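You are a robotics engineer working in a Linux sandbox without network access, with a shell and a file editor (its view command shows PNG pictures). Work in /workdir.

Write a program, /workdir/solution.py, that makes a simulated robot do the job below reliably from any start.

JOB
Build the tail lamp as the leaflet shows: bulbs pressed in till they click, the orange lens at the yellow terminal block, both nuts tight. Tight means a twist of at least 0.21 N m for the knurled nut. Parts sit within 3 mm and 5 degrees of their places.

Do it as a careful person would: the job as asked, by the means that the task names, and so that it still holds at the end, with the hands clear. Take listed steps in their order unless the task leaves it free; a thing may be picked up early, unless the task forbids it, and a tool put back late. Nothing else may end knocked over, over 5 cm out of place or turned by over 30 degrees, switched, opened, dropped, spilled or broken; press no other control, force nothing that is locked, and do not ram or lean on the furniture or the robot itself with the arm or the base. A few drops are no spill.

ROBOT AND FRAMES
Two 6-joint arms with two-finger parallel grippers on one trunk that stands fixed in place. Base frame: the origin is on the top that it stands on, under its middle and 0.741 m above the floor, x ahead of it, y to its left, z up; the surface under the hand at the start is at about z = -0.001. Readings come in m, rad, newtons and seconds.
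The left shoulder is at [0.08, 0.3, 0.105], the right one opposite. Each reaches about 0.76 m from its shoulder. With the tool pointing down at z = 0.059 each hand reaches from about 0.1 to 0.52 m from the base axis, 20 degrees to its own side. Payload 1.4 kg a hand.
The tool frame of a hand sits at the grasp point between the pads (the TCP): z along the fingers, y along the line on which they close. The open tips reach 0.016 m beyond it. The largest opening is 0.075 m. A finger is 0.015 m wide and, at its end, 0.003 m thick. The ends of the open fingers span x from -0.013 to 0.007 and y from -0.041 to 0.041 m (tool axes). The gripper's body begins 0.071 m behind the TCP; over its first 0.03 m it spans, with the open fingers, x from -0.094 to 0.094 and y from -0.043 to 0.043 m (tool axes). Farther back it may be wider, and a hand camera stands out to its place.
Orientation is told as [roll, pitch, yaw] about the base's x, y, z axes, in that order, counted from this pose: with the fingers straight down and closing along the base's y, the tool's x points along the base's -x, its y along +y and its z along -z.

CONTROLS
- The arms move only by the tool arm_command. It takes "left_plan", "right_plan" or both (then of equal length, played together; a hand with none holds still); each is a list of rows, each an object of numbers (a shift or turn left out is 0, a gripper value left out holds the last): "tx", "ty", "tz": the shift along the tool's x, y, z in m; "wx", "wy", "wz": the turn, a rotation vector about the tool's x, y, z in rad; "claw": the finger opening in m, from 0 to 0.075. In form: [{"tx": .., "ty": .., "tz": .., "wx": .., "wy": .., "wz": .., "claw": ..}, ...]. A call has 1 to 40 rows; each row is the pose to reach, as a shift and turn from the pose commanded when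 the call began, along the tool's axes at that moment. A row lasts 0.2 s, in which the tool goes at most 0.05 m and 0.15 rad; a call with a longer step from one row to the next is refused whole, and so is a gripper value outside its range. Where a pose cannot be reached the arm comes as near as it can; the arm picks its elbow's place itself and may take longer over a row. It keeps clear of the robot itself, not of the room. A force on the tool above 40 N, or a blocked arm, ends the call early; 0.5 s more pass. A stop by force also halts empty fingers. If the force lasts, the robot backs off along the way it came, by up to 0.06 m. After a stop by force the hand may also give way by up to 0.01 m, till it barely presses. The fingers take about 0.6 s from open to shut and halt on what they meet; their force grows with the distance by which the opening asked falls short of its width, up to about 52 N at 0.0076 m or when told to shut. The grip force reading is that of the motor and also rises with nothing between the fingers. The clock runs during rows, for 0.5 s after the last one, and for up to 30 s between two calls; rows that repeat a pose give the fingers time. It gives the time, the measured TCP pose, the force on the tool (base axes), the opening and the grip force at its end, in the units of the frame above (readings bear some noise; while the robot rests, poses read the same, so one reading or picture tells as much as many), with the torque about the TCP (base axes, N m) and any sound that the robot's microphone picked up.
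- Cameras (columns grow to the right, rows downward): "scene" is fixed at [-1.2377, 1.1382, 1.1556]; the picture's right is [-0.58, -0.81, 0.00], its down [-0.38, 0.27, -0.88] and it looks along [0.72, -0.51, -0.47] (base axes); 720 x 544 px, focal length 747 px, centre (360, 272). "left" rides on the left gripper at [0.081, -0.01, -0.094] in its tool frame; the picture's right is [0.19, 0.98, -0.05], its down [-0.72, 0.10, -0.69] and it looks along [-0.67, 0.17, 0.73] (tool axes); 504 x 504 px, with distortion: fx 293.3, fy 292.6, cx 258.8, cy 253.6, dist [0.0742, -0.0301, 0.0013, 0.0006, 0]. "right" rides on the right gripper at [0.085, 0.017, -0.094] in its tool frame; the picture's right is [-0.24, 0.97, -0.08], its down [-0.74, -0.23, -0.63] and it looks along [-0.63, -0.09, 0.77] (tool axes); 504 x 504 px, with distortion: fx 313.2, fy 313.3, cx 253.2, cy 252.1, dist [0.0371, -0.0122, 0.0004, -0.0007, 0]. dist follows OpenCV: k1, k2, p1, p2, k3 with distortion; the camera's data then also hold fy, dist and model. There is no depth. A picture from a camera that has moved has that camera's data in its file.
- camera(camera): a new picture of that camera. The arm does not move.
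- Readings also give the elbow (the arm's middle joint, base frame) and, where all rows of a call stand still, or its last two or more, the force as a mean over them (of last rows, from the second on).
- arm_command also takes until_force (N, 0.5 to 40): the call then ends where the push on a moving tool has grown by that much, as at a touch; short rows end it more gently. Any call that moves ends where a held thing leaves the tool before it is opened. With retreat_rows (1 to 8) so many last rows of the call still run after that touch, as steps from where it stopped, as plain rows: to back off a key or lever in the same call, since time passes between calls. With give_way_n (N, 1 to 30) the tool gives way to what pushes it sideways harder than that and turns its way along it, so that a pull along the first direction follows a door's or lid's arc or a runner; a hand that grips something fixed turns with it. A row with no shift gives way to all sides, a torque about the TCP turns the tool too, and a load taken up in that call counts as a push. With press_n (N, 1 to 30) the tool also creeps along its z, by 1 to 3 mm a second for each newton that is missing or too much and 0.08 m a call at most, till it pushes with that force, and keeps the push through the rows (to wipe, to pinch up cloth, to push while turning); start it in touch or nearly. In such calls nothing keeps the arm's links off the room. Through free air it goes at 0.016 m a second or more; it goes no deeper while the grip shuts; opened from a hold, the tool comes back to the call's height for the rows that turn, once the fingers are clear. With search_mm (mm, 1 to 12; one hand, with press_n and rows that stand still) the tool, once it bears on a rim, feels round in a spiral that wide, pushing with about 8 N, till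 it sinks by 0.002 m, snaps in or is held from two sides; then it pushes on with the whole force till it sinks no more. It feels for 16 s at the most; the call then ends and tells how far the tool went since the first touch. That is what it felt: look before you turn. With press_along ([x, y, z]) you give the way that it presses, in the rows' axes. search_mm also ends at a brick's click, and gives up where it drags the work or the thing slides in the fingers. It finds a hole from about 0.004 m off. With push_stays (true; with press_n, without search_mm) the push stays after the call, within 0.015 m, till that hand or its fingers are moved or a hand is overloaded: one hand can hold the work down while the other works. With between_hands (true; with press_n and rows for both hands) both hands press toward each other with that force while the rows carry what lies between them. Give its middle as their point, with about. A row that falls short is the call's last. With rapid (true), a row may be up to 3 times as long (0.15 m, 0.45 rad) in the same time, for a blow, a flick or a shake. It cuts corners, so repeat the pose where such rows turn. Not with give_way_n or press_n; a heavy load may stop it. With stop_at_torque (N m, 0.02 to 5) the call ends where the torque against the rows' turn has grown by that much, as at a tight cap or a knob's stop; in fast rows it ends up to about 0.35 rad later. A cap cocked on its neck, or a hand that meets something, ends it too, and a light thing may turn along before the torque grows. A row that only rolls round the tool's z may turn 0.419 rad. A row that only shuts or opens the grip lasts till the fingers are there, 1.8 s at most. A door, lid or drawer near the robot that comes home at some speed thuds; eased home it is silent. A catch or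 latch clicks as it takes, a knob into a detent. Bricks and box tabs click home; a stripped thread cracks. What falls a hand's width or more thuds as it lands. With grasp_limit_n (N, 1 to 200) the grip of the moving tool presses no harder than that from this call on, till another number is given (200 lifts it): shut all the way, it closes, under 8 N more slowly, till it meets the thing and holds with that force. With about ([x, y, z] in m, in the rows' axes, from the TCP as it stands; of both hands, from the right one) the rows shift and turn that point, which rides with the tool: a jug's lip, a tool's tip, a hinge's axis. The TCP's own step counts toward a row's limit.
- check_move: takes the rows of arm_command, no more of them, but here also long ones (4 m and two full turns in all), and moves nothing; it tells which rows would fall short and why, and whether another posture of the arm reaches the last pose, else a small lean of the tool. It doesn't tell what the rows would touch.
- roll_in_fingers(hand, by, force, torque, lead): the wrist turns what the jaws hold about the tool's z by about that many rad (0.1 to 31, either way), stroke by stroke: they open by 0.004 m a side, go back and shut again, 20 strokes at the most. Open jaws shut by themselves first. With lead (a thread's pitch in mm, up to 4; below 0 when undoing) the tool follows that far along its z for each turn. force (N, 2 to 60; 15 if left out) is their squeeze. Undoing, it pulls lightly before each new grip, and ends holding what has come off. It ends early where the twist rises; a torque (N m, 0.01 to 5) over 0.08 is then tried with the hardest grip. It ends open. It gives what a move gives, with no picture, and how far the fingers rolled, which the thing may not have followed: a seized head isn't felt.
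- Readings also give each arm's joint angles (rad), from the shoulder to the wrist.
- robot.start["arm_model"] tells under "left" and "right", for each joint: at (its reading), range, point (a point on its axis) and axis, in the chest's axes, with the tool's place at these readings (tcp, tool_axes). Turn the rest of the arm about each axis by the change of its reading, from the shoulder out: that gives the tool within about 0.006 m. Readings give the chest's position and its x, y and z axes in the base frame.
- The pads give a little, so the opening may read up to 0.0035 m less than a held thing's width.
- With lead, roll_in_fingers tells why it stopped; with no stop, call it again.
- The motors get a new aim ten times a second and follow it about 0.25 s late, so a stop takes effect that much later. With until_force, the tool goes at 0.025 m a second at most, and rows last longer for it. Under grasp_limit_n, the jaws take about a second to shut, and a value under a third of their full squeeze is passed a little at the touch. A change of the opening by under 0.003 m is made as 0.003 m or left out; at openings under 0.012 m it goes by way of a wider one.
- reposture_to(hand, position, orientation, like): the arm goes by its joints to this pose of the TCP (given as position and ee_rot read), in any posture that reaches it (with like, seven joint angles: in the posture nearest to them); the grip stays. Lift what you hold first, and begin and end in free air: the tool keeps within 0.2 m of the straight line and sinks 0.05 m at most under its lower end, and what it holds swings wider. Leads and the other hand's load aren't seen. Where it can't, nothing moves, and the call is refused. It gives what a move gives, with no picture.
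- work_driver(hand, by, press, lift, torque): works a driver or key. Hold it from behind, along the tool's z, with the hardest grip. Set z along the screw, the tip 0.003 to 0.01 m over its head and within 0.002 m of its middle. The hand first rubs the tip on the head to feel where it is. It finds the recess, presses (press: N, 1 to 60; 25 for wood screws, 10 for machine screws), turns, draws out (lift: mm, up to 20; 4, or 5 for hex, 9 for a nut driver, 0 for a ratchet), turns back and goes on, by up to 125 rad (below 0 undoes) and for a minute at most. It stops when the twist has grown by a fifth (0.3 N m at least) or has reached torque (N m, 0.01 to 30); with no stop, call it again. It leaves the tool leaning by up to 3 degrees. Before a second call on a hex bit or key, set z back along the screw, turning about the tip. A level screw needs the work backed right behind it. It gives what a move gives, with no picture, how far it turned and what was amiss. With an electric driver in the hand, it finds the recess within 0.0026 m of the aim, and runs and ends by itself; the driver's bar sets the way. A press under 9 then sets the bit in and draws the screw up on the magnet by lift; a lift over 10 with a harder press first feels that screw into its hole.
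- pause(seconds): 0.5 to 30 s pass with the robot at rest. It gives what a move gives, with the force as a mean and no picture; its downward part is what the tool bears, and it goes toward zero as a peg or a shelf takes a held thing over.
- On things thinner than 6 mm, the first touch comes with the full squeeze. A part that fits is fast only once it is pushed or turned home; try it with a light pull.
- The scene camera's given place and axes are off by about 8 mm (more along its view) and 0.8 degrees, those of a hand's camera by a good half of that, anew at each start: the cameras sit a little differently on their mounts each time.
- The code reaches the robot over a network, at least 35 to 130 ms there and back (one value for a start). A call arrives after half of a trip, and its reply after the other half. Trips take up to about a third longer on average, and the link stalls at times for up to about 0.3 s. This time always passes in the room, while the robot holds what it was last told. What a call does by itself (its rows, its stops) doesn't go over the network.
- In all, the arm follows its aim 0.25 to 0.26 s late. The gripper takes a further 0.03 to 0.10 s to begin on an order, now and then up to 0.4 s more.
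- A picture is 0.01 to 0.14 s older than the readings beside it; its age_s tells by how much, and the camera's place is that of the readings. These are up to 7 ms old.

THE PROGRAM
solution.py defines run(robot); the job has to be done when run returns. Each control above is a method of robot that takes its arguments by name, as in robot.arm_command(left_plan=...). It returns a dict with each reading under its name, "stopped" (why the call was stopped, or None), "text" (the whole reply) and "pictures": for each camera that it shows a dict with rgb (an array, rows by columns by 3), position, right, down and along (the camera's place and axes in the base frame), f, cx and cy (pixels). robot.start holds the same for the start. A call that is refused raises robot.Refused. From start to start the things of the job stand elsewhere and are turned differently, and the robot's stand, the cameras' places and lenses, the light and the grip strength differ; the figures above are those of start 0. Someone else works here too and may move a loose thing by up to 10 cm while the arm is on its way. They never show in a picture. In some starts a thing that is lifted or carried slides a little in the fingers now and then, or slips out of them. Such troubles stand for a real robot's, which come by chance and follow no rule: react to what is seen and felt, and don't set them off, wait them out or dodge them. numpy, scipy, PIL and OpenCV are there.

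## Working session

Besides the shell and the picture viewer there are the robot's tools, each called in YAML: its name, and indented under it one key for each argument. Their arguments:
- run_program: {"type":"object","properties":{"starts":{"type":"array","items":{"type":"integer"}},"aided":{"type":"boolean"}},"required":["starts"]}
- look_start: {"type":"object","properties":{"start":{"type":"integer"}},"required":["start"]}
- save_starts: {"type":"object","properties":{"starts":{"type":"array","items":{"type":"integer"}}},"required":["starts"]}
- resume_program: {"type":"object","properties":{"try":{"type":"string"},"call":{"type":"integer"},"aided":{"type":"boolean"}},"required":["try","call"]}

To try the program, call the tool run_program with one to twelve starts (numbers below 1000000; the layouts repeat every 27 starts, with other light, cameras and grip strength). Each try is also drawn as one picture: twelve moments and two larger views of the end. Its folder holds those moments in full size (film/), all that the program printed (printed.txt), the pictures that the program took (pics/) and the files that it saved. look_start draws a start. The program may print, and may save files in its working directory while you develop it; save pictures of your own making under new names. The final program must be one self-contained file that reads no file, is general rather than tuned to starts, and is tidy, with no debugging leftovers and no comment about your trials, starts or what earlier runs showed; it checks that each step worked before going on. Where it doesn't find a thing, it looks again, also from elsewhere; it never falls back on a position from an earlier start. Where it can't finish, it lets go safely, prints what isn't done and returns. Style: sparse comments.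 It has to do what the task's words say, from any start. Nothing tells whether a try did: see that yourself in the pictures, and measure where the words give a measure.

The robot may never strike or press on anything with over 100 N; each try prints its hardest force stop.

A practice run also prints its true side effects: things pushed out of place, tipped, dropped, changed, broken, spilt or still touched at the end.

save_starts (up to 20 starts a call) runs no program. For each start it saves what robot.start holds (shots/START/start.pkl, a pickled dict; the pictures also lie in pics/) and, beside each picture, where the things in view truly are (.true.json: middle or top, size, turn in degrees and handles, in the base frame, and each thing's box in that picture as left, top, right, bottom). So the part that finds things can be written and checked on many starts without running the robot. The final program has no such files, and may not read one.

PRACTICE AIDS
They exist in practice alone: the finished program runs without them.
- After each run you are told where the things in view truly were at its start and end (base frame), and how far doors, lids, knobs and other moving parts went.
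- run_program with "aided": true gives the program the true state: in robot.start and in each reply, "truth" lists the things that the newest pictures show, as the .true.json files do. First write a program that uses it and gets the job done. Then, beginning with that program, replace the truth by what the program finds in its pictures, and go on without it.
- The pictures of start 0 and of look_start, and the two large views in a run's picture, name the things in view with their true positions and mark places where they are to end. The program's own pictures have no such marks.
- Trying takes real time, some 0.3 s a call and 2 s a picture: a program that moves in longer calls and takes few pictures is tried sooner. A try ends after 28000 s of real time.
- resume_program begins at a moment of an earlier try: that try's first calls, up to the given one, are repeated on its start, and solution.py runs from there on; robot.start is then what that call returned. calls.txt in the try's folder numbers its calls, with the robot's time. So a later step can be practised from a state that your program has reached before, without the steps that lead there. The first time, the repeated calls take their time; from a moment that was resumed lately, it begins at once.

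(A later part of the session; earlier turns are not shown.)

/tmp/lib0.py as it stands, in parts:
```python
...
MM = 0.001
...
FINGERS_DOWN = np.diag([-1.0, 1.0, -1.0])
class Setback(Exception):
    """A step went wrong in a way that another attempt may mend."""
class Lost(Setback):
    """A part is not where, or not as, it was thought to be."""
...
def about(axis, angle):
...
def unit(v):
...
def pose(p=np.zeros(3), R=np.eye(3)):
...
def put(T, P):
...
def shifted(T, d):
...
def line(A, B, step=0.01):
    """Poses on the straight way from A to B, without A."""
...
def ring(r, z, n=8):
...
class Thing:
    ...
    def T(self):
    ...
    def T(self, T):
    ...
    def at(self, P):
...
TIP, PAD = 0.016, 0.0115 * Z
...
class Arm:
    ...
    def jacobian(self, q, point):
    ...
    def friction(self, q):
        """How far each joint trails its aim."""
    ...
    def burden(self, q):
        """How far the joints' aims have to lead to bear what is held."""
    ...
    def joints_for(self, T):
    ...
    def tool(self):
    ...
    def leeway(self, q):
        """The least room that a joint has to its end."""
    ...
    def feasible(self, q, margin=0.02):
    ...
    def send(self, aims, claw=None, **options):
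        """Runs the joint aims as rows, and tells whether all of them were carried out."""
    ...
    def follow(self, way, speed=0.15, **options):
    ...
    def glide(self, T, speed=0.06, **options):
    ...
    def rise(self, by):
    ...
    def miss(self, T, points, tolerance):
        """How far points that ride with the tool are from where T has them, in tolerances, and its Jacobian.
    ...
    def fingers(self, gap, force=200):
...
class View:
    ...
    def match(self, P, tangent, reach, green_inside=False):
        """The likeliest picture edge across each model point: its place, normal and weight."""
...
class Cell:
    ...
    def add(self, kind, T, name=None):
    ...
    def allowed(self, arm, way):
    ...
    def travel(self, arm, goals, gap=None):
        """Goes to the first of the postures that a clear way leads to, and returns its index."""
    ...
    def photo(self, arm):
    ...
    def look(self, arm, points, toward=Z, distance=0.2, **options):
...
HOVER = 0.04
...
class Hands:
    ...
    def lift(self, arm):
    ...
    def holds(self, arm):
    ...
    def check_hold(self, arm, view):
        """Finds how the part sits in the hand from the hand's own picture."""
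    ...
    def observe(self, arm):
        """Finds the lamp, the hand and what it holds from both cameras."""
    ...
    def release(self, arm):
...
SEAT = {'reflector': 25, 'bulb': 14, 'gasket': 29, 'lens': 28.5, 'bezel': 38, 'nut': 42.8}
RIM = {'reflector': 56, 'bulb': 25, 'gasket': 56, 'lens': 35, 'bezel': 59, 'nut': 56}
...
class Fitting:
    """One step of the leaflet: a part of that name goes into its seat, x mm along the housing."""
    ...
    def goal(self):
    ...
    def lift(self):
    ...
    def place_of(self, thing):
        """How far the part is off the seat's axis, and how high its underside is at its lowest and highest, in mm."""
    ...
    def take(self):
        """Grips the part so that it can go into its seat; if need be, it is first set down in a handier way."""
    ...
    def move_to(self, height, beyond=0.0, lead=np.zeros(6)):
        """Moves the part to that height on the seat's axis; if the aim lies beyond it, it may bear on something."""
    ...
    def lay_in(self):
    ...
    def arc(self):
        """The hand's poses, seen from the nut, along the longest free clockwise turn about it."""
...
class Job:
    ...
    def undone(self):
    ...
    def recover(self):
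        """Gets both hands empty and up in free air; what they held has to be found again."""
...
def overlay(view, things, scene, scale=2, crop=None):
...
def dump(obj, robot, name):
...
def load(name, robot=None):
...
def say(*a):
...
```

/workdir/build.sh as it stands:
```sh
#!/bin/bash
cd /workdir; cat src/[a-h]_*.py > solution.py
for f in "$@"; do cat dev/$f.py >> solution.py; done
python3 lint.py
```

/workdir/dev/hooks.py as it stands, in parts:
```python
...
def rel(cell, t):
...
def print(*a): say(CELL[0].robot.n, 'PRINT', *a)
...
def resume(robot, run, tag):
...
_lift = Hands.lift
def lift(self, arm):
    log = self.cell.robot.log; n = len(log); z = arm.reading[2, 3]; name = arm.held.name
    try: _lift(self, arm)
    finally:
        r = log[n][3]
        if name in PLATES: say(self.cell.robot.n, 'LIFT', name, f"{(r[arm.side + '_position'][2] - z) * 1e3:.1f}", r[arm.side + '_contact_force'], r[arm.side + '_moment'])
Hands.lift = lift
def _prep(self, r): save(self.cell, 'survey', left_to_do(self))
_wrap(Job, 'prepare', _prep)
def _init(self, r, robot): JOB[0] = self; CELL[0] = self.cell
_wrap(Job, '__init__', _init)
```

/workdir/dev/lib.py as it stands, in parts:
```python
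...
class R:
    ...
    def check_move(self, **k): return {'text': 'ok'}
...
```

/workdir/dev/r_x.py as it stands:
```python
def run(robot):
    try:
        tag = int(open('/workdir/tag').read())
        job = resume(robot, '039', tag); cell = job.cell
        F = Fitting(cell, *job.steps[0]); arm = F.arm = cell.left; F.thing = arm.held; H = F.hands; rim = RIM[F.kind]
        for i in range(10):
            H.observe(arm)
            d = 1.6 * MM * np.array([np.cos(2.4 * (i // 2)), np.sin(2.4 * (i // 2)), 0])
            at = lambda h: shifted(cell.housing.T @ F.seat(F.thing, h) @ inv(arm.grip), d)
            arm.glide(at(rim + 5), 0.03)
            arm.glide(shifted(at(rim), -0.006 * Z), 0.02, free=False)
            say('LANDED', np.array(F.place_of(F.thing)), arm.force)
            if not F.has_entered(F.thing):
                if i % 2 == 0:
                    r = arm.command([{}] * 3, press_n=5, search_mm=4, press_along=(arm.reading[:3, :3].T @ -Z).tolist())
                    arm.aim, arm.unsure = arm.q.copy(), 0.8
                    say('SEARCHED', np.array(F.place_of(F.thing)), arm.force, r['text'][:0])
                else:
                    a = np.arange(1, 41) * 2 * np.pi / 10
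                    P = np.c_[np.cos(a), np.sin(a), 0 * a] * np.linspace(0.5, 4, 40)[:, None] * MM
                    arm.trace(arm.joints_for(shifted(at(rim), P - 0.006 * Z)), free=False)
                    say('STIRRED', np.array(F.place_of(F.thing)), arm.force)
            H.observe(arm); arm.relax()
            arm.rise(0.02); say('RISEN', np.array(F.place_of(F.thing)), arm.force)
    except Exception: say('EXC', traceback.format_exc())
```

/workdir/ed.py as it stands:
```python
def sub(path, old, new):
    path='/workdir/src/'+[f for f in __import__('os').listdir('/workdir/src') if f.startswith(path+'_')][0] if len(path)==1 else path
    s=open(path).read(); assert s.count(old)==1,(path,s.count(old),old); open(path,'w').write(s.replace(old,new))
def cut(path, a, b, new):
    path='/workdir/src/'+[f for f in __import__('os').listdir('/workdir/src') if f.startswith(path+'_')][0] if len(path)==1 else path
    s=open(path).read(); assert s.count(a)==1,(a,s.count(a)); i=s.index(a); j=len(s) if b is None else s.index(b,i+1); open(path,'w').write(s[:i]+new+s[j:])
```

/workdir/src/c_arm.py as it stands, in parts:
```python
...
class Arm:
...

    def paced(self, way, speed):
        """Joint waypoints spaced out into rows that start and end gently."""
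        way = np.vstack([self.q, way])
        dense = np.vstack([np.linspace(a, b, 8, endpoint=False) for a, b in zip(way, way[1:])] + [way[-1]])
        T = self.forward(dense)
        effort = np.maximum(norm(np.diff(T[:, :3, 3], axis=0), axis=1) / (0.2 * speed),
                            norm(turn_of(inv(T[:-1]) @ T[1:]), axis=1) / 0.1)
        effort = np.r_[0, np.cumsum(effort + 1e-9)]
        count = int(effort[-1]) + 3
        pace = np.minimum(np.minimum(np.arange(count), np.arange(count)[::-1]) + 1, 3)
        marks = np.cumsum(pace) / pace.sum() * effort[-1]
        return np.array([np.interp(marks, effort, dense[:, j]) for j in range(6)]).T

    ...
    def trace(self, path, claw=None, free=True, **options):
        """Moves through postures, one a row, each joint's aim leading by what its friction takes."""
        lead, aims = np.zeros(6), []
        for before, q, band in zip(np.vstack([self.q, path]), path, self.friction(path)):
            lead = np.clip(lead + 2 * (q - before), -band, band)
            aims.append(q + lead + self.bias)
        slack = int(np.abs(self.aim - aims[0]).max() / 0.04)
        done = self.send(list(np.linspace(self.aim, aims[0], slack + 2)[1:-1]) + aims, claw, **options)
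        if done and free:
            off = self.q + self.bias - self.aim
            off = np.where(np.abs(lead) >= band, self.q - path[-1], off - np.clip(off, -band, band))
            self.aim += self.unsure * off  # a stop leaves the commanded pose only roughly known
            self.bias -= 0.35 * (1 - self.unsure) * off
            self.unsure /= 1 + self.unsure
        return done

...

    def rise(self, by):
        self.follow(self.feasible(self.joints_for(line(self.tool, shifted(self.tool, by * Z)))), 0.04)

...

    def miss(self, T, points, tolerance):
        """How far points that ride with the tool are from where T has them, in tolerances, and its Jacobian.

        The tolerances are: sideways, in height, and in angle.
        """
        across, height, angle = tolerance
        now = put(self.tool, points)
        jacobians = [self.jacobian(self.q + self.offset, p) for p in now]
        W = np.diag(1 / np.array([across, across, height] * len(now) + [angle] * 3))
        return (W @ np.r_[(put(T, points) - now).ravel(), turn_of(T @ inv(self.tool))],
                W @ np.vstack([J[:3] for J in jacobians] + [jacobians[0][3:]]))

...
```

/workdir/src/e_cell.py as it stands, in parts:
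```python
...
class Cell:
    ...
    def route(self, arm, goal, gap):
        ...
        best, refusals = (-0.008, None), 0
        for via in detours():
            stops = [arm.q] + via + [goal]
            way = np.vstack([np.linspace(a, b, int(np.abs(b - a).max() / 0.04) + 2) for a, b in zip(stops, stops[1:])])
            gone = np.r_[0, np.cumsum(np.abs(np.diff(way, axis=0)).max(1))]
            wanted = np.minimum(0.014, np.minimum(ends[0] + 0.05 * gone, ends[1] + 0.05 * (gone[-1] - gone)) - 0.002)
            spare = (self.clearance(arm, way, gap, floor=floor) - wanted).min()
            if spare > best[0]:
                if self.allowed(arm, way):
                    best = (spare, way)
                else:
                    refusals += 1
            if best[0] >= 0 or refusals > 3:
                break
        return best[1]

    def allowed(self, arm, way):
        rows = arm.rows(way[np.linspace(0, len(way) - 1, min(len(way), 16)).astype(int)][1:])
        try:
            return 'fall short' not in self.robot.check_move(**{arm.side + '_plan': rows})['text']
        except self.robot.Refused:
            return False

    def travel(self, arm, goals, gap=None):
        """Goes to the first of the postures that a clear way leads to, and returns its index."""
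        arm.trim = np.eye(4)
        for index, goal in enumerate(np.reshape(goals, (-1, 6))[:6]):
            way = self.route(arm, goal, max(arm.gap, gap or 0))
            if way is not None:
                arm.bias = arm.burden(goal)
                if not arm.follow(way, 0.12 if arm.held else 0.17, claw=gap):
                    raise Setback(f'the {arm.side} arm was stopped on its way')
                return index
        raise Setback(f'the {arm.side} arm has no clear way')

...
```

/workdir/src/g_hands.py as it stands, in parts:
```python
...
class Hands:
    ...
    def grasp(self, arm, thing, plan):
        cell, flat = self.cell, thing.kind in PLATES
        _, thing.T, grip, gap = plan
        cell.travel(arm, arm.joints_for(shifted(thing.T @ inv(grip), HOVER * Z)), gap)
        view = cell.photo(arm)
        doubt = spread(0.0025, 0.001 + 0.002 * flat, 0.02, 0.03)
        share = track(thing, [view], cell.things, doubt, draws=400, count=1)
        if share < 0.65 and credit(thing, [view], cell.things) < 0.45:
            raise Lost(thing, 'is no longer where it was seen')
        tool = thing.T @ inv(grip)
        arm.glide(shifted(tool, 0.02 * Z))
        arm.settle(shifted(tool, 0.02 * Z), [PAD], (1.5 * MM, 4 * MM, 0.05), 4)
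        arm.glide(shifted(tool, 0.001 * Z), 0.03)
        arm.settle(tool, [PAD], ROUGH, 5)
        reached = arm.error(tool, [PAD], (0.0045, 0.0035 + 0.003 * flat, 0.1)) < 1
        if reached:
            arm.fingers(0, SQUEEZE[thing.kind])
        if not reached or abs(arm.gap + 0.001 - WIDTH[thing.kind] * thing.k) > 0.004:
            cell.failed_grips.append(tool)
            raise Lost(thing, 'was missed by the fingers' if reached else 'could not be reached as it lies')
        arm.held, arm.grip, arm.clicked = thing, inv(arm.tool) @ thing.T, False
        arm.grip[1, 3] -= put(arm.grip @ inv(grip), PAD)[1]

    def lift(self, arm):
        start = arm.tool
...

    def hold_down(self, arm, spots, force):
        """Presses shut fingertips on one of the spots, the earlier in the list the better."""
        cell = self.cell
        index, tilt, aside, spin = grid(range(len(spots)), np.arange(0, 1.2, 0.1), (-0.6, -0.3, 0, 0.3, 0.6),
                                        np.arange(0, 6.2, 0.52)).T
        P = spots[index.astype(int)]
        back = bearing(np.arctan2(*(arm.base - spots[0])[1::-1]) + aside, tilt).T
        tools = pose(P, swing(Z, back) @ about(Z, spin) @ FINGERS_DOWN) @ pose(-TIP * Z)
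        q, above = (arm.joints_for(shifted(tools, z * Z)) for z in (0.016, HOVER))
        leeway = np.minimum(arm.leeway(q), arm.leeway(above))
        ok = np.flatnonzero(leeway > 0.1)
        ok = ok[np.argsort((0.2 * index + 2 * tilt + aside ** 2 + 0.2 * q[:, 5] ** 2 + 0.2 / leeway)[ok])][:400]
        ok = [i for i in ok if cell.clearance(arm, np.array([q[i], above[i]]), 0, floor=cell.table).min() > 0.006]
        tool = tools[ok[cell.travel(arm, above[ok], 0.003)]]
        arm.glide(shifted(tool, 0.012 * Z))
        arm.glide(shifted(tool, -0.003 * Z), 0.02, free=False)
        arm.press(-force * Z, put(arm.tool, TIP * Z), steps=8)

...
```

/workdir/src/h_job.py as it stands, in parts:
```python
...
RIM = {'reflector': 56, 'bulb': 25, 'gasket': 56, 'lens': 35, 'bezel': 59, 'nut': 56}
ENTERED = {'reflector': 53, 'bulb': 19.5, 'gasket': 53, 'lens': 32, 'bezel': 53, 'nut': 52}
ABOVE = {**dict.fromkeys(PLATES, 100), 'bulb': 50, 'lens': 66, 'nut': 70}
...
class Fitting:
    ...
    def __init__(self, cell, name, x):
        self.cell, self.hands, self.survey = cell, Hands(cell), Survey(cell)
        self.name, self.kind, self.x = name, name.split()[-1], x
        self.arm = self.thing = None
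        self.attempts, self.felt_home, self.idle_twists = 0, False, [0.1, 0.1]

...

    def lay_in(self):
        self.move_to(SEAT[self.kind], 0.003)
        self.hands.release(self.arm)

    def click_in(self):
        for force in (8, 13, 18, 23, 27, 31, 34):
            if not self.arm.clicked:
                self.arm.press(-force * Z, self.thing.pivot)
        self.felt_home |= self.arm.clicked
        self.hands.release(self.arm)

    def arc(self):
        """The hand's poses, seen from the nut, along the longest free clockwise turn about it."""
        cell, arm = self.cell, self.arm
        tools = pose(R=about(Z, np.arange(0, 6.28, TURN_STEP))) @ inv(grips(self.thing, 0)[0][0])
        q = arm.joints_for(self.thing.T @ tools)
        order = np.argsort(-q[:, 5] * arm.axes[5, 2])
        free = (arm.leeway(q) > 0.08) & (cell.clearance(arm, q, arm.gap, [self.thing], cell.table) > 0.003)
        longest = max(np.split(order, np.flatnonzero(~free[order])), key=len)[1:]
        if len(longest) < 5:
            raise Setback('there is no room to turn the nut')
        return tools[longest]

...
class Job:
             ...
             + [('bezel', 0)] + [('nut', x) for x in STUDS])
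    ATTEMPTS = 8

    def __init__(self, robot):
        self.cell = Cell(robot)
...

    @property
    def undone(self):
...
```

```bash
cd /workdir && python3 - <<'EOF'
from ed import *
sub('c', """    def paced(self, way, speed):""", """    def allows(self, aims):
        rows = self.rows(np.array(aims)[np.linspace(0, len(aims) - 1, min(len(aims), 16)).astype(int)])
        try:
            return 'fall short' not in self.robot.check_move(**{self.side + '_plan': rows})['text']
        except self.robot.Refused:
            return False

    def ramp(self, aim, step=0.02):
        return list(np.linspace(self.aim, aim, int(np.abs(aim - self.aim).max() / step) + 2)[1:])

    def paced(self, way, speed):""")
sub('c', """        slack = int(np.abs(self.aim - aims[0]).max() / 0.04)
        done = self.send(list(np.linspace(self.aim, aims[0], slack + 2)[1:-1]) + aims, claw, **options)
""", """        done = self.send(self.ramp(aims[0], 0.04) + aims[1:], claw, **options)
""")
cut('c', "    def rise(self, by):", "    def miss(self", '''    def rise(self, by, speed=0.04, free=True):
        self.follow(self.feasible(self.joints_for(line(self.tool, shifted(self.tool, by * Z)))), speed, free=free)

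    def press(self, force, point):
        """Bears with that force on what the hand touches at the point, if the arm can in its posture."""
        lead = self.jacobian(self.q + self.offset, point)[:3].T @ force / self.STIFFNESS
        aims = self.ramp(self.q + self.bias + lead + np.clip(lead, -self.friction(self.q), self.friction(self.q)))
        return self.allows(aims) and self.send(aims)

    def relax(self):
        self.send(self.ramp(self.q + self.bias))

''')
cut('e', "    def allowed(self", "    def travel(self", "")
sub('e', "self.allowed(arm, way)", "arm.allows(way[1:])")
cut('g', "    def lift(self, arm):", "    def hold_down", '''    def lift(self, arm):
        start, thing = arm.tool, arm.held
        arm.rise(HOVER / 2, 0.03, free=False)
        if arm.tool[2, 3] < start[2, 3] + 0.013 and abs(arm.force[2]) > 4:
            arm.glide(start, 0.02, free=False)
            self.release(arm)
            raise Lost(thing, 'is stuck where it lies')
        arm.rise(start[2, 3] + HOVER - arm.tool[2, 3])
        if not self.holds(arm):
            raise Setback(f'the {thing.name} has slipped')

''')
sub('g', """        arm.grip[1, 3] -= put(arm.grip @ inv(grip), PAD)[1]
""", """        arm.grip[1, 3] -= put(arm.grip @ inv(grip), PAD)[1]
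        arm.bias = arm.bias + arm.burden(arm.q)
""")
sub('g', """        arm.relax()
        arm.held = None
        arm.fingers(gap)
""", """        arm.bias, arm.held = arm.bias - arm.burden(arm.q), None
        arm.relax()
        arm.fingers(gap)
""")
sub('h', """                arm.relax()
                arm.rise(0.04)
""", """                arm.relax()
                self.hands.lift(arm)
""")
cut('h', "    def lay_in(self", "    def arc(self", '''    def lay_in(self):
        """Lowers the part to its seat; where it hangs on something, shifts it this way and that."""
        for shift in np.vstack([0 * Z, ring(0.003, 0, 4), ring(0.005, 0, 6)]):
            lead = np.r_[shift, 0, 0, 0]
            if shift.any():
                self.move_to(np.mean(self.place_of(self.thing)[1:]) + 1, 0.001, lead)
            self.move_to(SEAT[self.kind], 0.003, lead)
            if self.place_of(self.thing)[2] < SEAT[self.kind] + 6:
                break
        self.hands.release(self.arm)

    def click_in(self):
        for force in (8, 13, 18, 23, 28):
            if self.arm.clicked or not self.arm.press(-force * Z, self.thing.pivot):
                break
        self.felt_home |= self.arm.clicked
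        self.presses += 1
        self.hands.release(self.arm)
        if not self.felt_home and self.presses < 3:
            raise Lost(self.thing, 'has not clicked')

''')
sub('h', "self.attempts, self.felt_home, self.idle_twists = 0, False, [0.1, 0.1]", "self.attempts = self.presses = 0\n        self.felt_home, self.idle_twists = False, [0.1, 0.1]")
sub('h', "'gasket': 53, 'lens': 32,", "'gasket': 53, 'lens': 31,")
sub('h', "ATTEMPTS = 8", "ATTEMPTS = 10")
EOF
grep CHECKPOINT runs/041_start194/log.txt | tr '\n' ' '; grep CHECKPOINT runs/041_start186/log.txt | awk '{printf "%s ", $2}'; cat dev/r_x.py | head -30; grep -n "hold_down" src/*
```

```text
CHECKPOINT survey 119 CHECKPOINT 119 119 CHECKPOINT 138 138 CHECKPOINT 158 158 CHECKPOINT 180 180 CHECKPOINT 196 196 CHECKPOINT 236 236 CHECKPOINT 252 252 CHECKPOINT 308 308 CHECKPOINT 323 323 CHECKPOINT 344 344 CHECKPOINT 364 364 CHECKPOINT 385 385 CHECKPOINT 401 401 CHECKPOINT 411 411 CHECKPOINT 440 440 CHECKPOINT 465 465 CHECKPOINT 493 493 CHECKPOINT 650 650 CHECKPOINT 677 677 CHECKPOINT 702 702 CHECKPOINT 729 729 CHECKPOINT 745 745 CHECKPOINT 774 774 CHECKPOINT 826 826 CHECKPOINT 851 851 CHECKPOINT 885 885 CHECKPOINT 906 906 CHECKPOINT 931 931 CHECKPOINT 954 954 CHECKPOINT 963 963 CHECKPOINT 1054 1054 CHECKPOINT 1083 1083 CHECKPOINT 1092 1092 survey 119 146 166 187 217 248 264 307 323 385 401 428 448 470 504 528 544 564 598 624 640 675 711 748 782 801 810 931 955 973 def run(robot):
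    try:
        tag = int(open('/workdir/tag').read())
        job = resume(robot, '039', tag); cell = job.cell
        F = Fitting(cell, *job.steps[0]); arm = F.arm = cell.left; F.thing = arm.held; H = F.hands; rim = RIM[F.kind]
        for i in range(10):
            H.observe(arm)
            d = 1.6 * MM * np.array([np.cos(2.4 * (i // 2)), np.sin(2.4 * (i // 2)), 0])
            at = lambda h: shifted(cell.housing.T @ F.seat(F.thing, h) @ inv(arm.grip), d)
            arm.glide(at(rim + 5), 0.03)
            arm.glide(shifted(at(rim), -0.006 * Z), 0.02, free=False)
            say('LANDED', np.array(F.place_of(F.thing)), arm.force)
            if not F.has_entered(F.thing):
                if i % 2 == 0:
                    r = arm.command([{}] * 3, press_n=5, search_mm=4, press_along=(arm.reading[:3, :3].T @ -Z).tolist())
                    arm.aim, arm.unsure = arm.q.copy(), 0.8
                    say('SEARCHED', np.array(F.place_of(F.thing)), arm.force, r['text'][:0])
                else:
                    a = np.arange(1, 41) * 2 * np.pi / 10
                    P = np.c_[np.cos(a), np.sin(a), 0 * a] * np.linspace(0.5, 4, 40)[:, None] * MM
                    arm.trace(arm.joints_for(shifted(at(rim), P - 0.006 * Z)), free=False)
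                    say('STIRRED', np.array(F.place_of(F.thing)), arm.force)
            H.observe(arm); arm.relax()
            arm.rise(0.02); say('RISEN', np.array(F.place_of(F.thing)), arm.force)
    except Exception: say('EXC', traceback.format_exc())
src/g_hands.py:102:    def hold_down(self, arm, spots, force):
```

```bash
cd /workdir && cat > dev/r_x.py <<'EOF'
def run(robot):
    try:
        job = resume(robot, '041', 440); cell = job.cell
        F = job.undone[0]; arm = F.arm = cell.left; F.thing = arm.held; H = F.hands; rim = RIM[F.kind]
        for i in range(12):
            H.observe(arm)
            side = about(Z, i * np.pi / 2) @ unit(arm.tool[:3, 0] * [1, 1, 0])
            tilt = 0.12 * np.cross(Z, side)
            try:
                for height, beyond, shift, lean in ((40, 0, -3, 1), (33, 0.005, -3, 1), (32, 0.004, 4, 1), (28.5, 0.003, 3, 0)):
                    F.move_to(height, beyond, np.r_[shift * MM * side, lean * tilt])
                    say('   TIP', i, rel(cell, F.thing), arm.force)
            except Setback as e: say(e)
            H.observe(arm); say('RESULT', i, cell.housing.T[:3, :3].T @ side, np.array(F.place_of(F.thing))); arm.relax()
            F.move_to(rim + 14)
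    except Exception: say('EXC', traceback.format_exc())
EOF
./build.sh dbg hooks r_x
```

```text
(no output)
```

resume_program:
  try: "041_start194"
  call: 440

```text
start 194: the program ran to its end; ended at 750 s after 145 calls; force stops 0; side effects: tl lens red is still touched; picture: runs/042_start194/film.png
truly, at the start (base frame, m): lamp housing middle [0.282, 0.136, 0.035], turned -95.0 degrees; reflector plate middle [0.244, -0.298, 0.019], turned -95.0 degrees; cork gasket middle [0.318, -0.302, 0.02], turned 87.0 degrees; lamp bezel middle [0.392, -0.312, 0.018], turned 85.0 degrees; orange lens middle [0.388, 0.03, 0.022], turned 129.0 degrees; red lens middle [0.477, 0.256, 0.022], turned -10.0 degrees; white lens middle [0.396, 0.111, 0.022], turned 103.0 degrees; push-in bulb middle [0.317, 0.313, 0.026], turned 53.0 degrees; push-in bulb middle [0.35, 0.325, 0.018], turned -150.0 degrees; push-in bulb middle [0.548, 0.349, 0.01], turned -128.0 degrees; knurled nut middle [0.322, 0.423, 0.009], turned 39.0 degrees; knurled nut middle [0.436, 0.388, 0.016], turned -129.0 degrees; plate board middle [0.313, -0.304, 0.008], turned -95.0 degrees; lamp board middle [0.361, 0.199, 0.008], turned -95.0 degrees; tail lamp leaflet middle [0.631, -0.063, 0.133], turned -96.0 degrees
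truly, at the end (base frame, m): lamp housing middle [0.283, 0.136, 0.035], turned -95.0 degrees; reflector plate middle [0.29, 0.135, 0.034], turned -95.0 degrees; cork gasket middle [0.291, 0.135, 0.039], turned 85.0 degrees; lamp bezel middle [0.392, -0.312, 0.018], turned 85.0 degrees; orange lens middle [0.297, 0.191, 0.05], turned 153.0 degrees; red lens middle [0.291, 0.136, 0.069], turned -67.0 degrees; white lens middle [0.396, 0.111, 0.022], turned 103.0 degrees; push-in bulb middle [0.29, 0.135, 0.038], turned 108.0 degrees; push-in bulb middle [0.285, 0.08, 0.038], turned 160.0 degrees; knurled nut middle [0.322, 0.423, 0.009], turned 39.0 degrees; knurled nut middle [0.436, 0.388, 0.016], turned -129.0 degrees; lamp board middle [0.361, 0.198, 0.008], turned -95.0 degrees; plate board middle [0.313, -0.304, 0.008], turned -95.0 degrees; tail lamp leaflet middle [0.631, -0.063, 0.133], turned -96.0 degrees
```

```bash
cd /workdir; grep -v "observe\|check_hold" runs/042_start194/log.txt | sed 's/  */ /g; s/yaw [-0-9.]* //' | awk '/TIP/{if(n++<16)print; next}{print}'; grep observe runs/042_start194/log.txt | sed 's/.*grip/grip/; s/ H .*//; s/  */ /g' | awk 'NR%2==0' | tr '\n' ' '
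```

```text
 TIP 0 [ 1.29 1.19 39.24] ax [-5.95 -2.68] [ 2.3 -2.4 1.1]
 TIP 0 [ 2.67 -0.18 32.6 ] ax [-6.02 -2.68] [ 1.1 -1.2 6.5]
 TIP 0 [ 1.88 0.8 33.54] ax [-7.44 -3.6 ] [ 1.6 -2.1 3.7]
 TIP 0 [ 3.13 -0.38 31.38] ax [-1.19 -0.27] [-2.4 1.9 3.1]
RESULT 0 [-0.91 -0.41 0. ] [ 2.02 31.93 32.27]
 TIP 1 [-1.7 2.94 39.15] ax [ 2.94 -5.83] [ 2.5 -0.6 -0.6]
 TIP 1 [-1.73 3.61 32.35] ax [ 2.79 -6.13] [ 1.1 -1.1 7.1]
 TIP 1 [ 1.52 0.62 31.79] ax [ 2.65 -7.35] [ 3. -1. 1.3]
 TIP 1 [ 0.51 0.92 32.97] ax [ 0.1 -1.33] [-2.3 1.6 3.4]
RESULT 1 [ 0.41 -0.91 0. ] [ 0.38 33.57 34.75]
 TIP 2 [-1.79 -1.68 39.47] ax [6.02 2.65] [-2.2 1.3 -0.1]
 TIP 2 [-2.83 -0.73 32.67] ax [6.08 2.91] [ 1.3 -2.5 6.2]
 TIP 2 [ 0.12 1.17 31.98] ax [6.75 2.99] [-3. 3.1 2.3]
 TIP 2 [-0.9 1.87 33.57] ax [ 0.42 -0.71] [ 2.1 -1.2 6.6]
RESULT 2 [ 0.91 0.41 -0. ] [ 0.98 32.88 33.91]
 TIP 3 [ 1.57 -3.33 39.46] ax [-2.68 6.5 ] [-2.3 0.5 -2.3]
 TIP 3 [ 2.08 -3.35 31.98] ax [-2.71 6.44] [ 1.6 -0.8 5.9]
 TIP 3 [ 0.07 1.54 31.56] ax [-3.3 6.71] [-4.7 2.6 1.1]
 TIP 3 [ 1.44 0.77 28.95] ax [-0.67 0.38] [ 1.3 -0.4 3.2]
RESULT 3 [-0.41 0.91 0. ] [ 1.19 28.54 29.19]
RESULT 4 [-0.91 -0.42 0. ] [ 0.1 28.68 29.68]
RESULT 5 [ 0.42 -0.91 -0. ] [ 1.65 33.21 33.87]
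RESULT 6 [0.91 0.42 0. ] [ 1.94 28.64 29.34]
RESULT 7 [-0.43 0.9 0. ] [ 0.99 28.31 28.79]
RESULT 8 [-0.9 -0.44 0. ] [ 0.96 28.62 29.28]
RESULT 9 [ 0.42 -0.91 0. ] [ 1.51 33.2 33.92]
RESULT 10 [ 0.91 0.42 -0. ] [ 1.57 28.82 29.22]
RESULT 11 [-0.41 0.91 0. ] [ 1.2 28.3 28.89]
grip [ 1.85 0.33 30.16] [-0.65 9.42 -3.9 ] grip [ 4.22 -0.36 27.56] [ 0.09 12.44 -4.97] grip [ 4.65 -0.45 27.56] [ 0.41 14.1 -5. ] grip [ 4.96 -0.27 27.36] [ 0.08 15.37 -4.96] grip [ 5.16 -0.39 26.94] [ 0.06 14.67 -4.98] grip [ 4.7 -0.6 27.43] [ 0.44 14.63 -6. ] grip [ 4.99 -0.45 27.34] [ 0.66 16.02 -3.96] grip [ 5.25 -0.47 26.84] [ 0.72 16.05 -3.1 ] grip [ 5.31 -0.32 26.78] [ 0.63 15.72 -0.93] grip [ 5.07 -0.6 26.92] [ 0.24 15.65 -6.16] grip [ 5.03 -0.24 27.03] [-0.32 16.03 -6.07] grip [ 5.09 -0.25 26.92] [-0.12 16.42 -6.1 ] 
```

```bash
cd /workdir && cat > dev/r_x.py <<'EOF'
def run(robot):
    try:
        job = resume(robot, '041', 440); cell = job.cell
        F = job.undone[0]; arm = F.arm = cell.left; F.thing = arm.held; H = F.hands; rim = RIM[F.kind]
        H.observe(arm)
        for i in range(24):
            side = about(Z, i * np.pi / 2) @ unit(arm.tool[:3, 0] * [1, 1, 0])
            tilt = 0.12 * np.cross(Z, side); o = ''; v = i // 4 % 3
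            steps = [((40, 0, -2, 1), (33, 0.003, -2, 1), (32, 0.003, 9, 1), (28.5, 0.005, 7, 0)),
                     ((40, 0, -2, 1), (33, 0.003, -2, 1), (32, 0.003, 9, 1), (28.5, 0.005, 7, 0.6)),
                     ((40, 0, -2, 0.6), (33, 0.003, -2, 0.6), (31, 0.005, 10, 0.6))][v]
            try:
                for height, beyond, shift, lean in steps:
                    F.move_to(height, beyond, np.r_[shift * MM * side, lean * tilt])
                    d = (F.thing.T[:3, 3] - F.goal[:3, 3]) * 1e3
                    o += f'({d @ side:.1f} {d @ np.cross(Z, side):.1f} {d[2]:.1f} F{arm.force @ side:.0f} {arm.force[2]:.0f}) '
            except Setback as e: say(e)
            H.observe(arm); say('RESULT', v, i % 4, np.array(F.place_of(F.thing))[1:], o); arm.relax()
            F.move_to(rim + 14)
    except Exception: say('EXC', traceback.format_exc())
EOF
./build.sh dbg hooks r_x
```

```text
(no output)
```

resume_program:
  try: "041_start194"
  call: 440

```text
start 194: the program ran to its end; ended at 849 s after 212 calls; force stops 0; side effects: tl lens red is still touched; picture: runs/043_start194/film.png
truly, at the start (base frame, m): lamp housing middle [0.282, 0.136, 0.035], turned -95.0 degrees; reflector plate middle [0.244, -0.298, 0.019], turned -95.0 degrees; cork gasket middle [0.318, -0.302, 0.02], turned 87.0 degrees; lamp bezel middle [0.392, -0.312, 0.018], turned 85.0 degrees; orange lens middle [0.388, 0.03, 0.022], turned 129.0 degrees; red lens middle [0.477, 0.256, 0.022], turned -10.0 degrees; white lens middle [0.396, 0.111, 0.022], turned 103.0 degrees; push-in bulb middle [0.317, 0.313, 0.026], turned 53.0 degrees; push-in bulb middle [0.35, 0.325, 0.018], turned -150.0 degrees; push-in bulb middle [0.548, 0.349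, 0.01], turned -128.0 degrees; knurled nut middle [0.322, 0.423, 0.009], turned 39.0 degrees; knurled nut middle [0.436, 0.388, 0.016], turned -129.0 degrees; plate board middle [0.313, -0.304, 0.008], turned -95.0 degrees; lamp board middle [0.361, 0.199, 0.008], turned -95.0 degrees; tail lamp leaflet middle [0.631, -0.063, 0.133], turned -96.0 degrees
truly, at the end (base frame, m): lamp housing middle [0.283, 0.136, 0.035], turned -95.0 degrees; reflector plate middle [0.29, 0.134, 0.034], turned -95.0 degrees; cork gasket middle [0.291, 0.136, 0.039], turned 85.0 degrees; lamp bezel middle [0.392, -0.312, 0.018], turned 85.0 degrees; orange lens middle [0.296, 0.192, 0.05], turned 153.0 degrees; red lens middle [0.291, 0.138, 0.07], turned -63.0 degrees; white lens middle [0.397, 0.111, 0.022], turned 103.0 degrees; push-in bulb middle [0.291, 0.135, 0.038], turned 108.0 degrees; push-in bulb middle [0.285, 0.08, 0.038], turned 160.0 degrees; knurled nut middle [0.322, 0.423, 0.009], turned 39.0 degrees; knurled nut middle [0.436, 0.388, 0.016], turned -129.0 degrees; lamp board middle [0.361, 0.198, 0.008], turned -95.0 degrees; plate board middle [0.313, -0.304, 0.008], turned -95.0 degrees; tail lamp leaflet middle [0.631, -0.063, 0.133], turned -96.0 degrees
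```

```bash
cd /workdir; grep -v "observe\|check_hold" runs/043_start194/log.txt | sed 's/  */ /g; s/RESULT //' | sort -s -k1,1
```

```text
0 0 [27.09 27.67] (-1.2 -0.7 10.2 F-3 2) (-2.1 1.1 4.1 F1 3) (-0.1 -0.6 5.2 F-4 3) (-1.0 0.8 -2.1 F1 -0) 
0 1 [28.77 30. ] (-1.6 -1.1 10.7 F-2 1) (-1.9 -0.5 1.8 F-1 1) (1.9 0.4 2.4 F-3 1) (1.1 -0.1 -1.1 F2 1) 
0 2 [28.85 29.56] (-1.6 -0.4 11.1 F-4 -0) (-2.6 0.1 4.0 F0 5) (2.6 -0.7 3.8 F-4 2) (1.5 0.8 0.8 F2 4) 
0 3 [28.09 28.55] (-2.7 -0.3 11.3 F-2 -0) (-3.6 0.0 3.8 F-1 4) (2.8 0.4 3.6 F-4 3) (1.3 -0.5 0.4 F0 4) 
0 0 [30.89 32.61] (-1.2 -0.4 12.3 F-4 1) (-2.8 1.4 4.1 F2 2) (0.2 -0.7 5.1 F-4 4) (-0.9 0.2 2.9 F2 5) 
0 1 [30.92 31.8 ] (-2.4 -0.6 11.3 F-3 1) (-2.1 -1.2 4.4 F-2 5) (2.4 0.4 5.8 F-3 4) (1.8 -0.7 2.7 F1 4) 
0 2 [26.23 26.26] (-2.0 -0.5 11.1 F-3 -1) (-2.9 0.3 2.4 F1 2) (4.9 0.4 0.8 F-4 0) (4.2 0.1 -2.7 F2 3) 
0 3 [31.83 32.27] (-1.3 -0.4 11.3 F-3 -1) (-2.9 -0.4 4.6 F1 4) (2.2 -0.7 5.3 F-2 3) (1.1 -1.7 3.9 F1 6) 
1 0 [29.05 32.3 ] (-1.2 -0.1 11.1 F-1 -0) (-2.8 0.4 4.1 F0 4) (1.0 -0.5 3.4 F-4 3) (-0.0 0.9 1.6 F3 2) 
1 1 [29.54 32.61] (-1.8 -0.7 12.2 F-1 0) (-3.3 -0.0 4.3 F2 5) (3.0 1.3 3.7 F-2 2) (1.3 0.5 2.0 F1 4) 
1 2 [29.26 32.19] (-1.5 -0.6 11.2 F-4 -2) (-2.2 0.5 4.0 F1 4) (2.7 -1.1 3.9 F-5 1) (1.2 0.5 2.5 F1 6) 
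1 3 [29.16 31.64] (-1.7 -1.5 11.8 F-2 -1) (-2.6 -0.1 3.8 F0 4) (2.5 0.5 3.0 F-3 2) (1.3 -0.3 1.7 F1 4) 
1 0 [33.8 37.15] (-1.3 0.2 11.1 F-3 0) (-2.2 1.0 5.1 F1 4) (1.8 -0.5 6.5 F-3 3) (0.9 0.4 4.5 F2 4) 
1 1 [29.57 32.6 ] (-2.1 -0.4 11.9 F-4 1) (-3.0 0.7 4.6 F-1 2) (2.5 2.2 3.3 F-3 1) (1.0 1.6 1.4 F1 4) 
1 2 [29.34 31.94] (-1.3 -0.4 12.1 F-1 -1) (-2.6 0.5 5.2 F1 3) (1.9 -0.4 3.7 F-5 2) (0.7 0.7 2.4 F1 5) 
1 3 [29.06 32.2 ] (-2.5 -0.1 11.2 F-3 -2) (-2.6 -0.1 3.9 F0 3) (3.1 0.4 3.4 F-5 -1) (0.9 -0.6 2.2 F1 5) 
2 0 [30.36 34. ] (-1.0 -0.1 11.5 F-3 0) (-1.8 1.0 4.4 F-1 5) (0.1 -0.8 4.1 F-3 3) 
2 1 [29.3 32.88] (-1.5 -1.2 11.6 F-3 2) (-2.3 -0.5 3.5 F-1 4) (2.5 0.4 2.5 F-4 2) 
2 2 [27.9 31.9] (-1.3 -0.6 12.0 F-3 -1) (-2.9 0.4 5.1 F2 6) (3.1 -0.3 2.3 F-4 1) 
2 3 [26.79 29.72] (-2.3 -0.0 11.0 F-3 -2) (-2.5 -0.4 3.9 F1 3) (2.9 0.5 1.6 F-5 2) 
2 0 [33.42 36.91] (-0.9 -0.9 11.3 F-1 0) (-1.3 1.2 6.0 F-0 6) (0.6 -0.8 7.0 F-1 5) 
2 1 [29.78 33.18] (-2.1 -0.3 11.8 F-2 1) (-1.8 -1.9 4.7 F1 4) (3.3 1.9 2.8 F-2 4) 
2 2 [29.7 32.78] (-0.7 -1.1 12.4 F-3 -2) (-3.2 0.2 5.9 F-0 4) (3.2 -0.9 2.8 F-4 3) 
2 3 [29.01 31.85] (-1.9 -0.2 11.3 F0 0) (-2.5 0.4 4.6 F-0 4) (3.5 1.3 2.1 F-4 2) 
```

```bash
cd /workdir; python3 - <<'EOF'
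import re,glob,numpy as np
np.set_printoptions(precision=2,suppress=True,linewidth=200)
D=[];N=[]
for f in sorted(glob.glob('runs/041_start*/log.txt')+glob.glob('runs/03[89]_start*/log.txt')):
    g=None;n=0
    for l in open(f):
        if 'observe' in l: n+=1
        m=re.match(r'(\d+) VERIFY (?:\w+ )?(\w+) \S+ \[(.*?)\] ax \[(.*?)\] yaw (\S+)',l)
        if m:
            p=np.array(m[3].split(),float); yaw=np.radians((float(m[5])+90)%180-90)
            if m[2]=='gasket': g=(p,yaw)
            if m[2]=='lens' and p[2]<29.6:
                x=round(p[0]/56)*56; D.append((p[0]-x,p[1],g[0][0],g[0][1]+x*g[1],n/2,'041' in f))
            n=0
D=np.array(D)
for d in (D[D[:,5]==1],D):
    print(len(d),'rms',np.sqrt((d[:,:4]**2).mean(0)),'rms diff',np.sqrt(((d[:,:2]-d[:,2:4])**2).mean(0)),'mean pecks',d[:,4].mean(), np.corrcoef(np.hypot(d[:,2],d[:,3]),d[:,4])[0,1], np.corrcoef(np.hypot(d[:,0],d[:,1]),d[:,4])[0,1])
EOF
```

```text
24 rms [0.42 0.42 0.48 0.32] rms diff [0.5  0.55] mean pecks 2.3958333333333335 0.055348761776610765 -0.09763447241960192
63 rms [0.47 0.5  0.42 0.39] rms diff [0.53 0.62] mean pecks 2.619047619047619 0.1364752683691967 0.03568720052413163
```

```bash
cd /workdir && python3 - <<'EOF'
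import json,glob,numpy as np
seen={}
for s in list(range(30))+list(range(100,160)):
    T={}
    for f in glob.glob(f'shots/{s}/**/*.true.json',recursive=True):
        for t in json.load(open(f))['things']: T[t['name']]=t
    if all(k in T for k in('plate board','lamp bezel','reflector plate')):
        B,b,r=T['plate board'],T['lamp bezel'],T['reflector plate']; a=np.radians(B['yaw']); k=b['size'][0]/.256
        d=(np.array(b['centre'])-B['centre'])*1e3/k
        seen.setdefault(s%27,set()).add((round(d[0]*np.cos(a)+d[1]*np.sin(a),1),round(-d[0]*np.sin(a)+d[1]*np.cos(a),1),(b['yaw']-B['yaw']+90)%180-90,b['tilt'],round((b['foot_top_z'][0]-B['foot_top_z'][1])*1e3),round((b['foot_top_z'][1]-B['foot_top_z'][1])*1e3),round(k,3)))
for l,v in sorted(seen.items(),key=lambda e:min(e[1])): print(l,[tuple(map(float,x)) for x in v])
EOF
ls runs/03[01]_start26 runs/02[89]_start26 | head -60 | tr '\n' ' '; cat dev/pics.py; tail -5 runs/031_start26/log.txt | cut -c1-200
```

```text
0 [(-16.1, 78.3, 0.0, 7.0, -11.0, 13.0, 1.035)]
22 [(-8.7, 85.0, -2.0, 0.0, -3.0, 5.0, 1.035)]
10 [(-5.1, 98.2, 4.0, 0.0, -3.0, 5.0, 0.926)]
15 [(-3.7, 108.7, -15.0, 0.0, -3.0, 5.0, 0.984)]
24 [(-3.4, 90.1, 0.0, 0.0, -3.0, 5.0, 1.02)]
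19 [(-1.1, 96.4, -6.0, 0.0, -3.0, 4.0, 0.957)]
13 [(-0.6, 77.7, -2.0, 0.0, -3.0, 5.0, 1.07)]
7 [(-0.6, 93.5, 1.0, 0.0, -3.0, 5.0, 0.941)]
11 [(-0.5, 79.7, 0.0, 0.0, -3.0, 5.0, 1.066)]
9 [(-0.5, 90.3, 0.0, 0.0, -3.0, 4.0, 0.941)]
20 [(-0.1, 83.2, 0.0, 0.0, -4.0, 5.0, 1.051)]
6 [(-0.1, 86.7, 0.0, 0.0, -3.0, 5.0, 1.027)]
3 [(0.0, 88.4, 0.0, 0.0, -3.0, 5.0, 0.984)]
8 [(0.0, 91.6, 0.0, 0.0, -3.0, 5.0, 0.961)]
18 [(0.2, 78.3, 0.0, 0.0, -3.0, 5.0, 1.023)]
26 [(0.3, 92.7, 0.0, 0.0, -2.0, 6.0, 0.973)]
17 [(0.4, 76.1, 0.0, 0.0, -3.0, 5.0, 1.078)]
14 [(0.5, 82.7, 0.0, 0.0, -3.0, 5.0, 0.984)]
4 [(0.6, 86.8, 0.0, 0.0, -3.0, 5.0, 0.934)]
1 [(0.7, 75.3, 0.0, 0.0, -3.0, 5.0, 1.062)]
21 [(0.7, 89.6, 0.0, 0.0, -3.0, 5.0, 0.941)]
25 [(0.9, 83.4, 0.0, 0.0, -3.0, 5.0, 1.008)]
5 [(1.1, 79.7, 0.0, 0.0, -3.0, 5.0, 0.996)]
12 [(1.1, 83.9, 0.0, 0.0, -3.0, 6.0, 1.051)]
16 [(1.7, 107.7, -9.0, 0.0, 0.0, 8.0, 0.941)]
2 [(7.5, 78.6, -1.0, 0.0, -2.0, 5.0, 0.988)]
23 [(12.0, 81.6, 4.0, 0.0, -3.0, 6.0, 1.047)]
runs/028_start26: calls.txt film film.png log.txt pics printed.txt side.jpg solution.py  runs/029_start26: calls.txt d0462_grasp.pkl film film.png log.txt o0462_grasp_bezel.jpg pics printed.txt side.jpg solution.py  runs/030_start26: calls.txt d0462_grasp.pkl film film.png log.txt o0462_grasp_bezel.jpg pics printed.txt side.jpg solution.py  runs/031_start26: calls.txt d0462_grasp.pkl film film.png log.txt o0462_grasp_bezel.jpg pics printed.txt side.jpg solution.py import sys,glob,cv2,numpy as np,pickle
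# pics.py RUN_start cols size call call ...   (the picture taken at or before that call)
d='/workdir/runs/'+sys.argv[1]; cols,size=int(sys.argv[2]),int(sys.argv[3])
calls=[l.split() for l in open(d+'/calls.txt') if l[0].isdigit()]
cams=[int(c[0]) for c in calls if 'camera' in c]
fs=sorted(glob.glob(d+'/pics/*.png'),key=lambda f:int(f.split('/')[-1].split('_')[0])); fs=[f for f in fs if not f.split('/')[-1].startswith('000')]
if len(fs)!=len(cams): print(len(fs),len(cams))
ims=[]
for a in sys.argv[4:]:
    n,*b=a.split(':'); i=max(j for j,c in enumerate(cams) if c<=int(n)); im=cv2.imread(fs[i])
    if b: x,y,w=map(int,b[0].split(',')); im=im[y:y+w,x:x+w]
    im=cv2.resize(im,(size,size),interpolation=cv2.INTER_AREA if size<im.shape[0] else cv2.INTER_CUBIC); cv2.putText(im,f'{cams[i]} '+fs[i].split('_')[-1][:-4],(3,14),0,.5,(0,255,255),1); ims.append(im)
ims+=[ims[0]*0]*(-len(ims)%cols)
cv2.imwrite('/workdir/v/a.jpg',np.vstack([np.hstack(ims[i:i+cols]) for i in range(0,len(ims),cols)]))
0.12 [  -0.79    0.81   -6.57   -7.56 -103.29    1.23] [ 3.9  0.7 14.3] [0.03, 0.21, 0.03] 0.0542
0.16 [  -0.88   -0.66   -6.48   -9.36 -138.07   -3.67] [ 3.8  0.3 14. ] [0.01, 0.59, 0.05] 0.054
0.2 [  -1.25    0.15   -6.68  -12.71 -182.41   -0.58] [ 7.6 -0.4 14.3] [0.04, 1.04, 0.07] 0.054
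0.25 [  -2.23    0.11   -6.76  -13.73 -225.06   -3.45] [ 4.8 -0.3 11.6] [-0.1, 0.52, 0.07] 0.0536
lift [  3.63  -0.64  10.43  -1.89 -12.82   5.53] [-4.7  0.5 -7.2] [-0.07, -0.44, 0.01] 0.0536
```

```bash
cd /workdir && python3 crop2.py 1 1300 '028_start26/side.jpg' '030_start26/side.jpg'; python3 -c "
import cv2; print(cv2.imread('v/a.jpg').shape)"; tail -32 runs/031_start26/solution.py | head -34; grep -h "LIFT bezel" runs/0[34]?_start*/log.txt | awk '{printf "%s/%s ", $4, $7}'
```

```text
(2600, 1300, 3)
_before(Hands, 'grasp', lambda s, arm, t, plan: say(s.cell.robot.n, 'GRASP', arm.side, t.name, t.pivot * 1e3, t.axis, f'cost {plan[0]:.1f} tilt', np.degrees(plan[2][0, 2]).round(), 'gap', round(plan[3] * 1e3)))
_examine = Survey.examine
SEEN = []
def examine(self, thing, views):
    r = _examine(self, thing, views); SEEN.append((r, thing)); return r
Survey.examine = examine
def _search(self, r, name, places, views, wanted=1):
    c = self.cell; say(c.robot.n, 'SEARCH', name, [t.pivot * 1e3 for t in r], np.array(sorted([m for m, _ in SEEN])[::-1][:wanted + 2]), f'cpu {time.process_time():.0f}'); SEEN.clear()
    if sys._getframe(2).f_code.co_name == 'hunt':
        snap(c, views, r + c.lamp, 'hunt_' + name); dump((c, views, name, places[::7], r), c.robot, f'd{c.robot.n:04d}_hunt.pkl')
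_wrap(Survey, 'search', _search)
def begin(robot):
    job = JOB[0] = Job(Spy(robot)); CELL[0] = job.cell; job.prepare(); save(job.cell, 'survey', job.steps)
    return job
def resume(robot, run, tag):
    cell, steps = restore(robot, run, tag)
    job = JOB[0] = Job.__new__(Job); job.cell, job.hands, job.steps = cell, Hands(cell), steps
    return job
def run(robot):
    job = resume(robot, '027', '457'); cell = job.cell; H = job.hands; R, L = cell.right, cell.left
    try:
        f = Fitting(cell, 'bezel', 0); f.take(); b = f.thing
        inward = b.T[:3, 1] * np.sign(b.local(cell.racks['gasket'][:3, 3])[1]); axis = np.cross(Z, inward)
        R.fingers(0, 200); edge = b.T[:3, 3] + 28 * cell.k * inward
        T0 = R.tool; ims = [cell.photo(R).rgb]
        for a in (0, 0.04, 0.08, 0.12, 0.16, 0.2, 0.25):
            R.press(-15 * Z, put(R.tool, PAD), twist(np.r_[0, 0, 0, a * axis], edge) @ T0); x = twist_of(R.tool @ inv(T0), edge); say(a, x * 1e3, R.force, cell.robot.log[-1][3]['right_moment'], R.gap)
        ims += [cell.photo(R).rgb]
        R.relax(); R.glide(shifted(T0, 0.02 * Z), 0.03); say('lift', twist_of(R.tool @ inv(T0), T0[:3, 3]) * 1e3, R.force, cell.robot.log[-1][3]['right_moment'], R.gap)
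        ims += [cell.photo(R).rgb]
        cv2.imwrite('side.jpg', np.hstack(ims)[..., ::-1])
    except Exception: say(traceback.format_exc())
17.9/-3.8] 17.7/-4.7] 16.7/-3.0] 18.1/-3.8] 17.3/-3.6] 16.0/-3.4] 14.9/-3.9] 17.3/-4.6] 18.2/-1.9] 16.7/-3.2] 17.3/-3.1] 16.9/-1.9] 16.4/-3.8] 16.5/-3.8] 16.9/-3.4] 19.1/-3.7] 16.2/-3.6] 17.2/-3.9] 15.3/-3.6] 20.9/-2.3] 18.0/-4.2] 17.0/-4.7] 15.8/-3.0] 15.8/-4.4] 
```

View /workdir/v/a.jpg

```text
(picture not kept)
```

```bash
cd /workdir && cat > dev/r_x.py <<'EOF'
def run(robot):
    try:
        job = resume(robot, '041', 440); cell = job.cell; L, R = cell.arms; H = job.hands
        job.recover()
        F = Fitting(cell, 'bezel', 0); F.take(); H.lift(R); H.check_hold(R, cell.photo(R)); b = F.thing
        rack = cell.racks['bezel']
        goals = [pose([x, -0.1, z], about(Z, yaw) @ about(X, a) @ FINGERS_DOWN) for x in (0.3, 0.35) for z in (0.18, 0.22) for a in (1.0, 0.8) for yaw in (0, 0.4, -0.4)]
        q = R.joints_for(np.array(goals)); cell.travel(R, q[R.leeway(q) > 0.05]); ims = []
        for x, d in ((0, 0.22), (95, 0.15), (-95, 0.15)):
            try:
                v = cell.look(L, b.at(ring(30, 0, 4) + x * X), unit(-b.axis * [1, 1, 0] + 0.1 * Z), d, ignore=cell.things)
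                ims.append(overlay(v, [b], [], 2, (b.at(x * X), 700))); dump((v, b), cell.robot, f'under{x}.pkl')
            except Setback as e: say(e)
        cv2.imwrite('side.jpg', np.hstack(ims))
    except Exception: say('EXC', traceback.format_exc())
EOF
./build.sh dbg hooks r_x
```

```text
(no output)
```

resume_program:
  try: "041_start194"
  call: 440

```text
start 194: the program ran to its end; ended at 663 s after 45 calls; force stops 0; side effects: tl bezel is still touched; picture: runs/044_start194/film.png
truly, at the start (base frame, m): lamp housing middle [0.282, 0.136, 0.035], turned -95.0 degrees; reflector plate middle [0.244, -0.298, 0.019], turned -95.0 degrees; cork gasket middle [0.318, -0.302, 0.02], turned 87.0 degrees; lamp bezel middle [0.392, -0.312, 0.018], turned 85.0 degrees; orange lens middle [0.388, 0.03, 0.022], turned 129.0 degrees; red lens middle [0.477, 0.256, 0.022], turned -10.0 degrees; white lens middle [0.396, 0.111, 0.022], turned 103.0 degrees; push-in bulb middle [0.317, 0.313, 0.026], turned 53.0 degrees; push-in bulb middle [0.35, 0.325, 0.018], turned -150.0 degrees; push-in bulb middle [0.548, 0.349, 0.01], turned -128.0 degrees; knurled nut middle [0.322, 0.423, 0.009], turned 39.0 degrees; knurled nut middle [0.436, 0.388, 0.016], turned -129.0 degrees; plate board middle [0.313, -0.304, 0.008], turned -95.0 degrees; lamp board middle [0.361, 0.199, 0.008], turned -95.0 degrees; tail lamp leaflet middle [0.631, -0.063, 0.133], turned -96.0 degrees
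truly, at the end (base frame, m): lamp housing middle [0.282, 0.136, 0.035], turned -95.0 degrees; reflector plate middle [0.29, 0.135, 0.034], turned -95.0 degrees; cork gasket middle [0.29, 0.135, 0.039], turned 85.0 degrees; lamp bezel middle [0.317, -0.088, 0.163], turned 16.0 degrees; orange lens middle [0.295, 0.191, 0.05], turned 153.0 degrees; red lens middle [0.276, 0.365, 0.022], turned 15.0 degrees; white lens middle [0.396, 0.111, 0.022], turned 103.0 degrees; knurled nut middle [0.322, 0.423, 0.009], turned 39.0 degrees; knurled nut middle [0.436, 0.388, 0.016], turned -129.0 degrees; plate board middle [0.313, -0.304, 0.008], turned -95.0 degrees; tail lamp leaflet middle [0.631, -0.063, 0.133], turned -96.0 degrees; lamp board middle [0.361, 0.199, 0.008], turned -95.0 degrees
```

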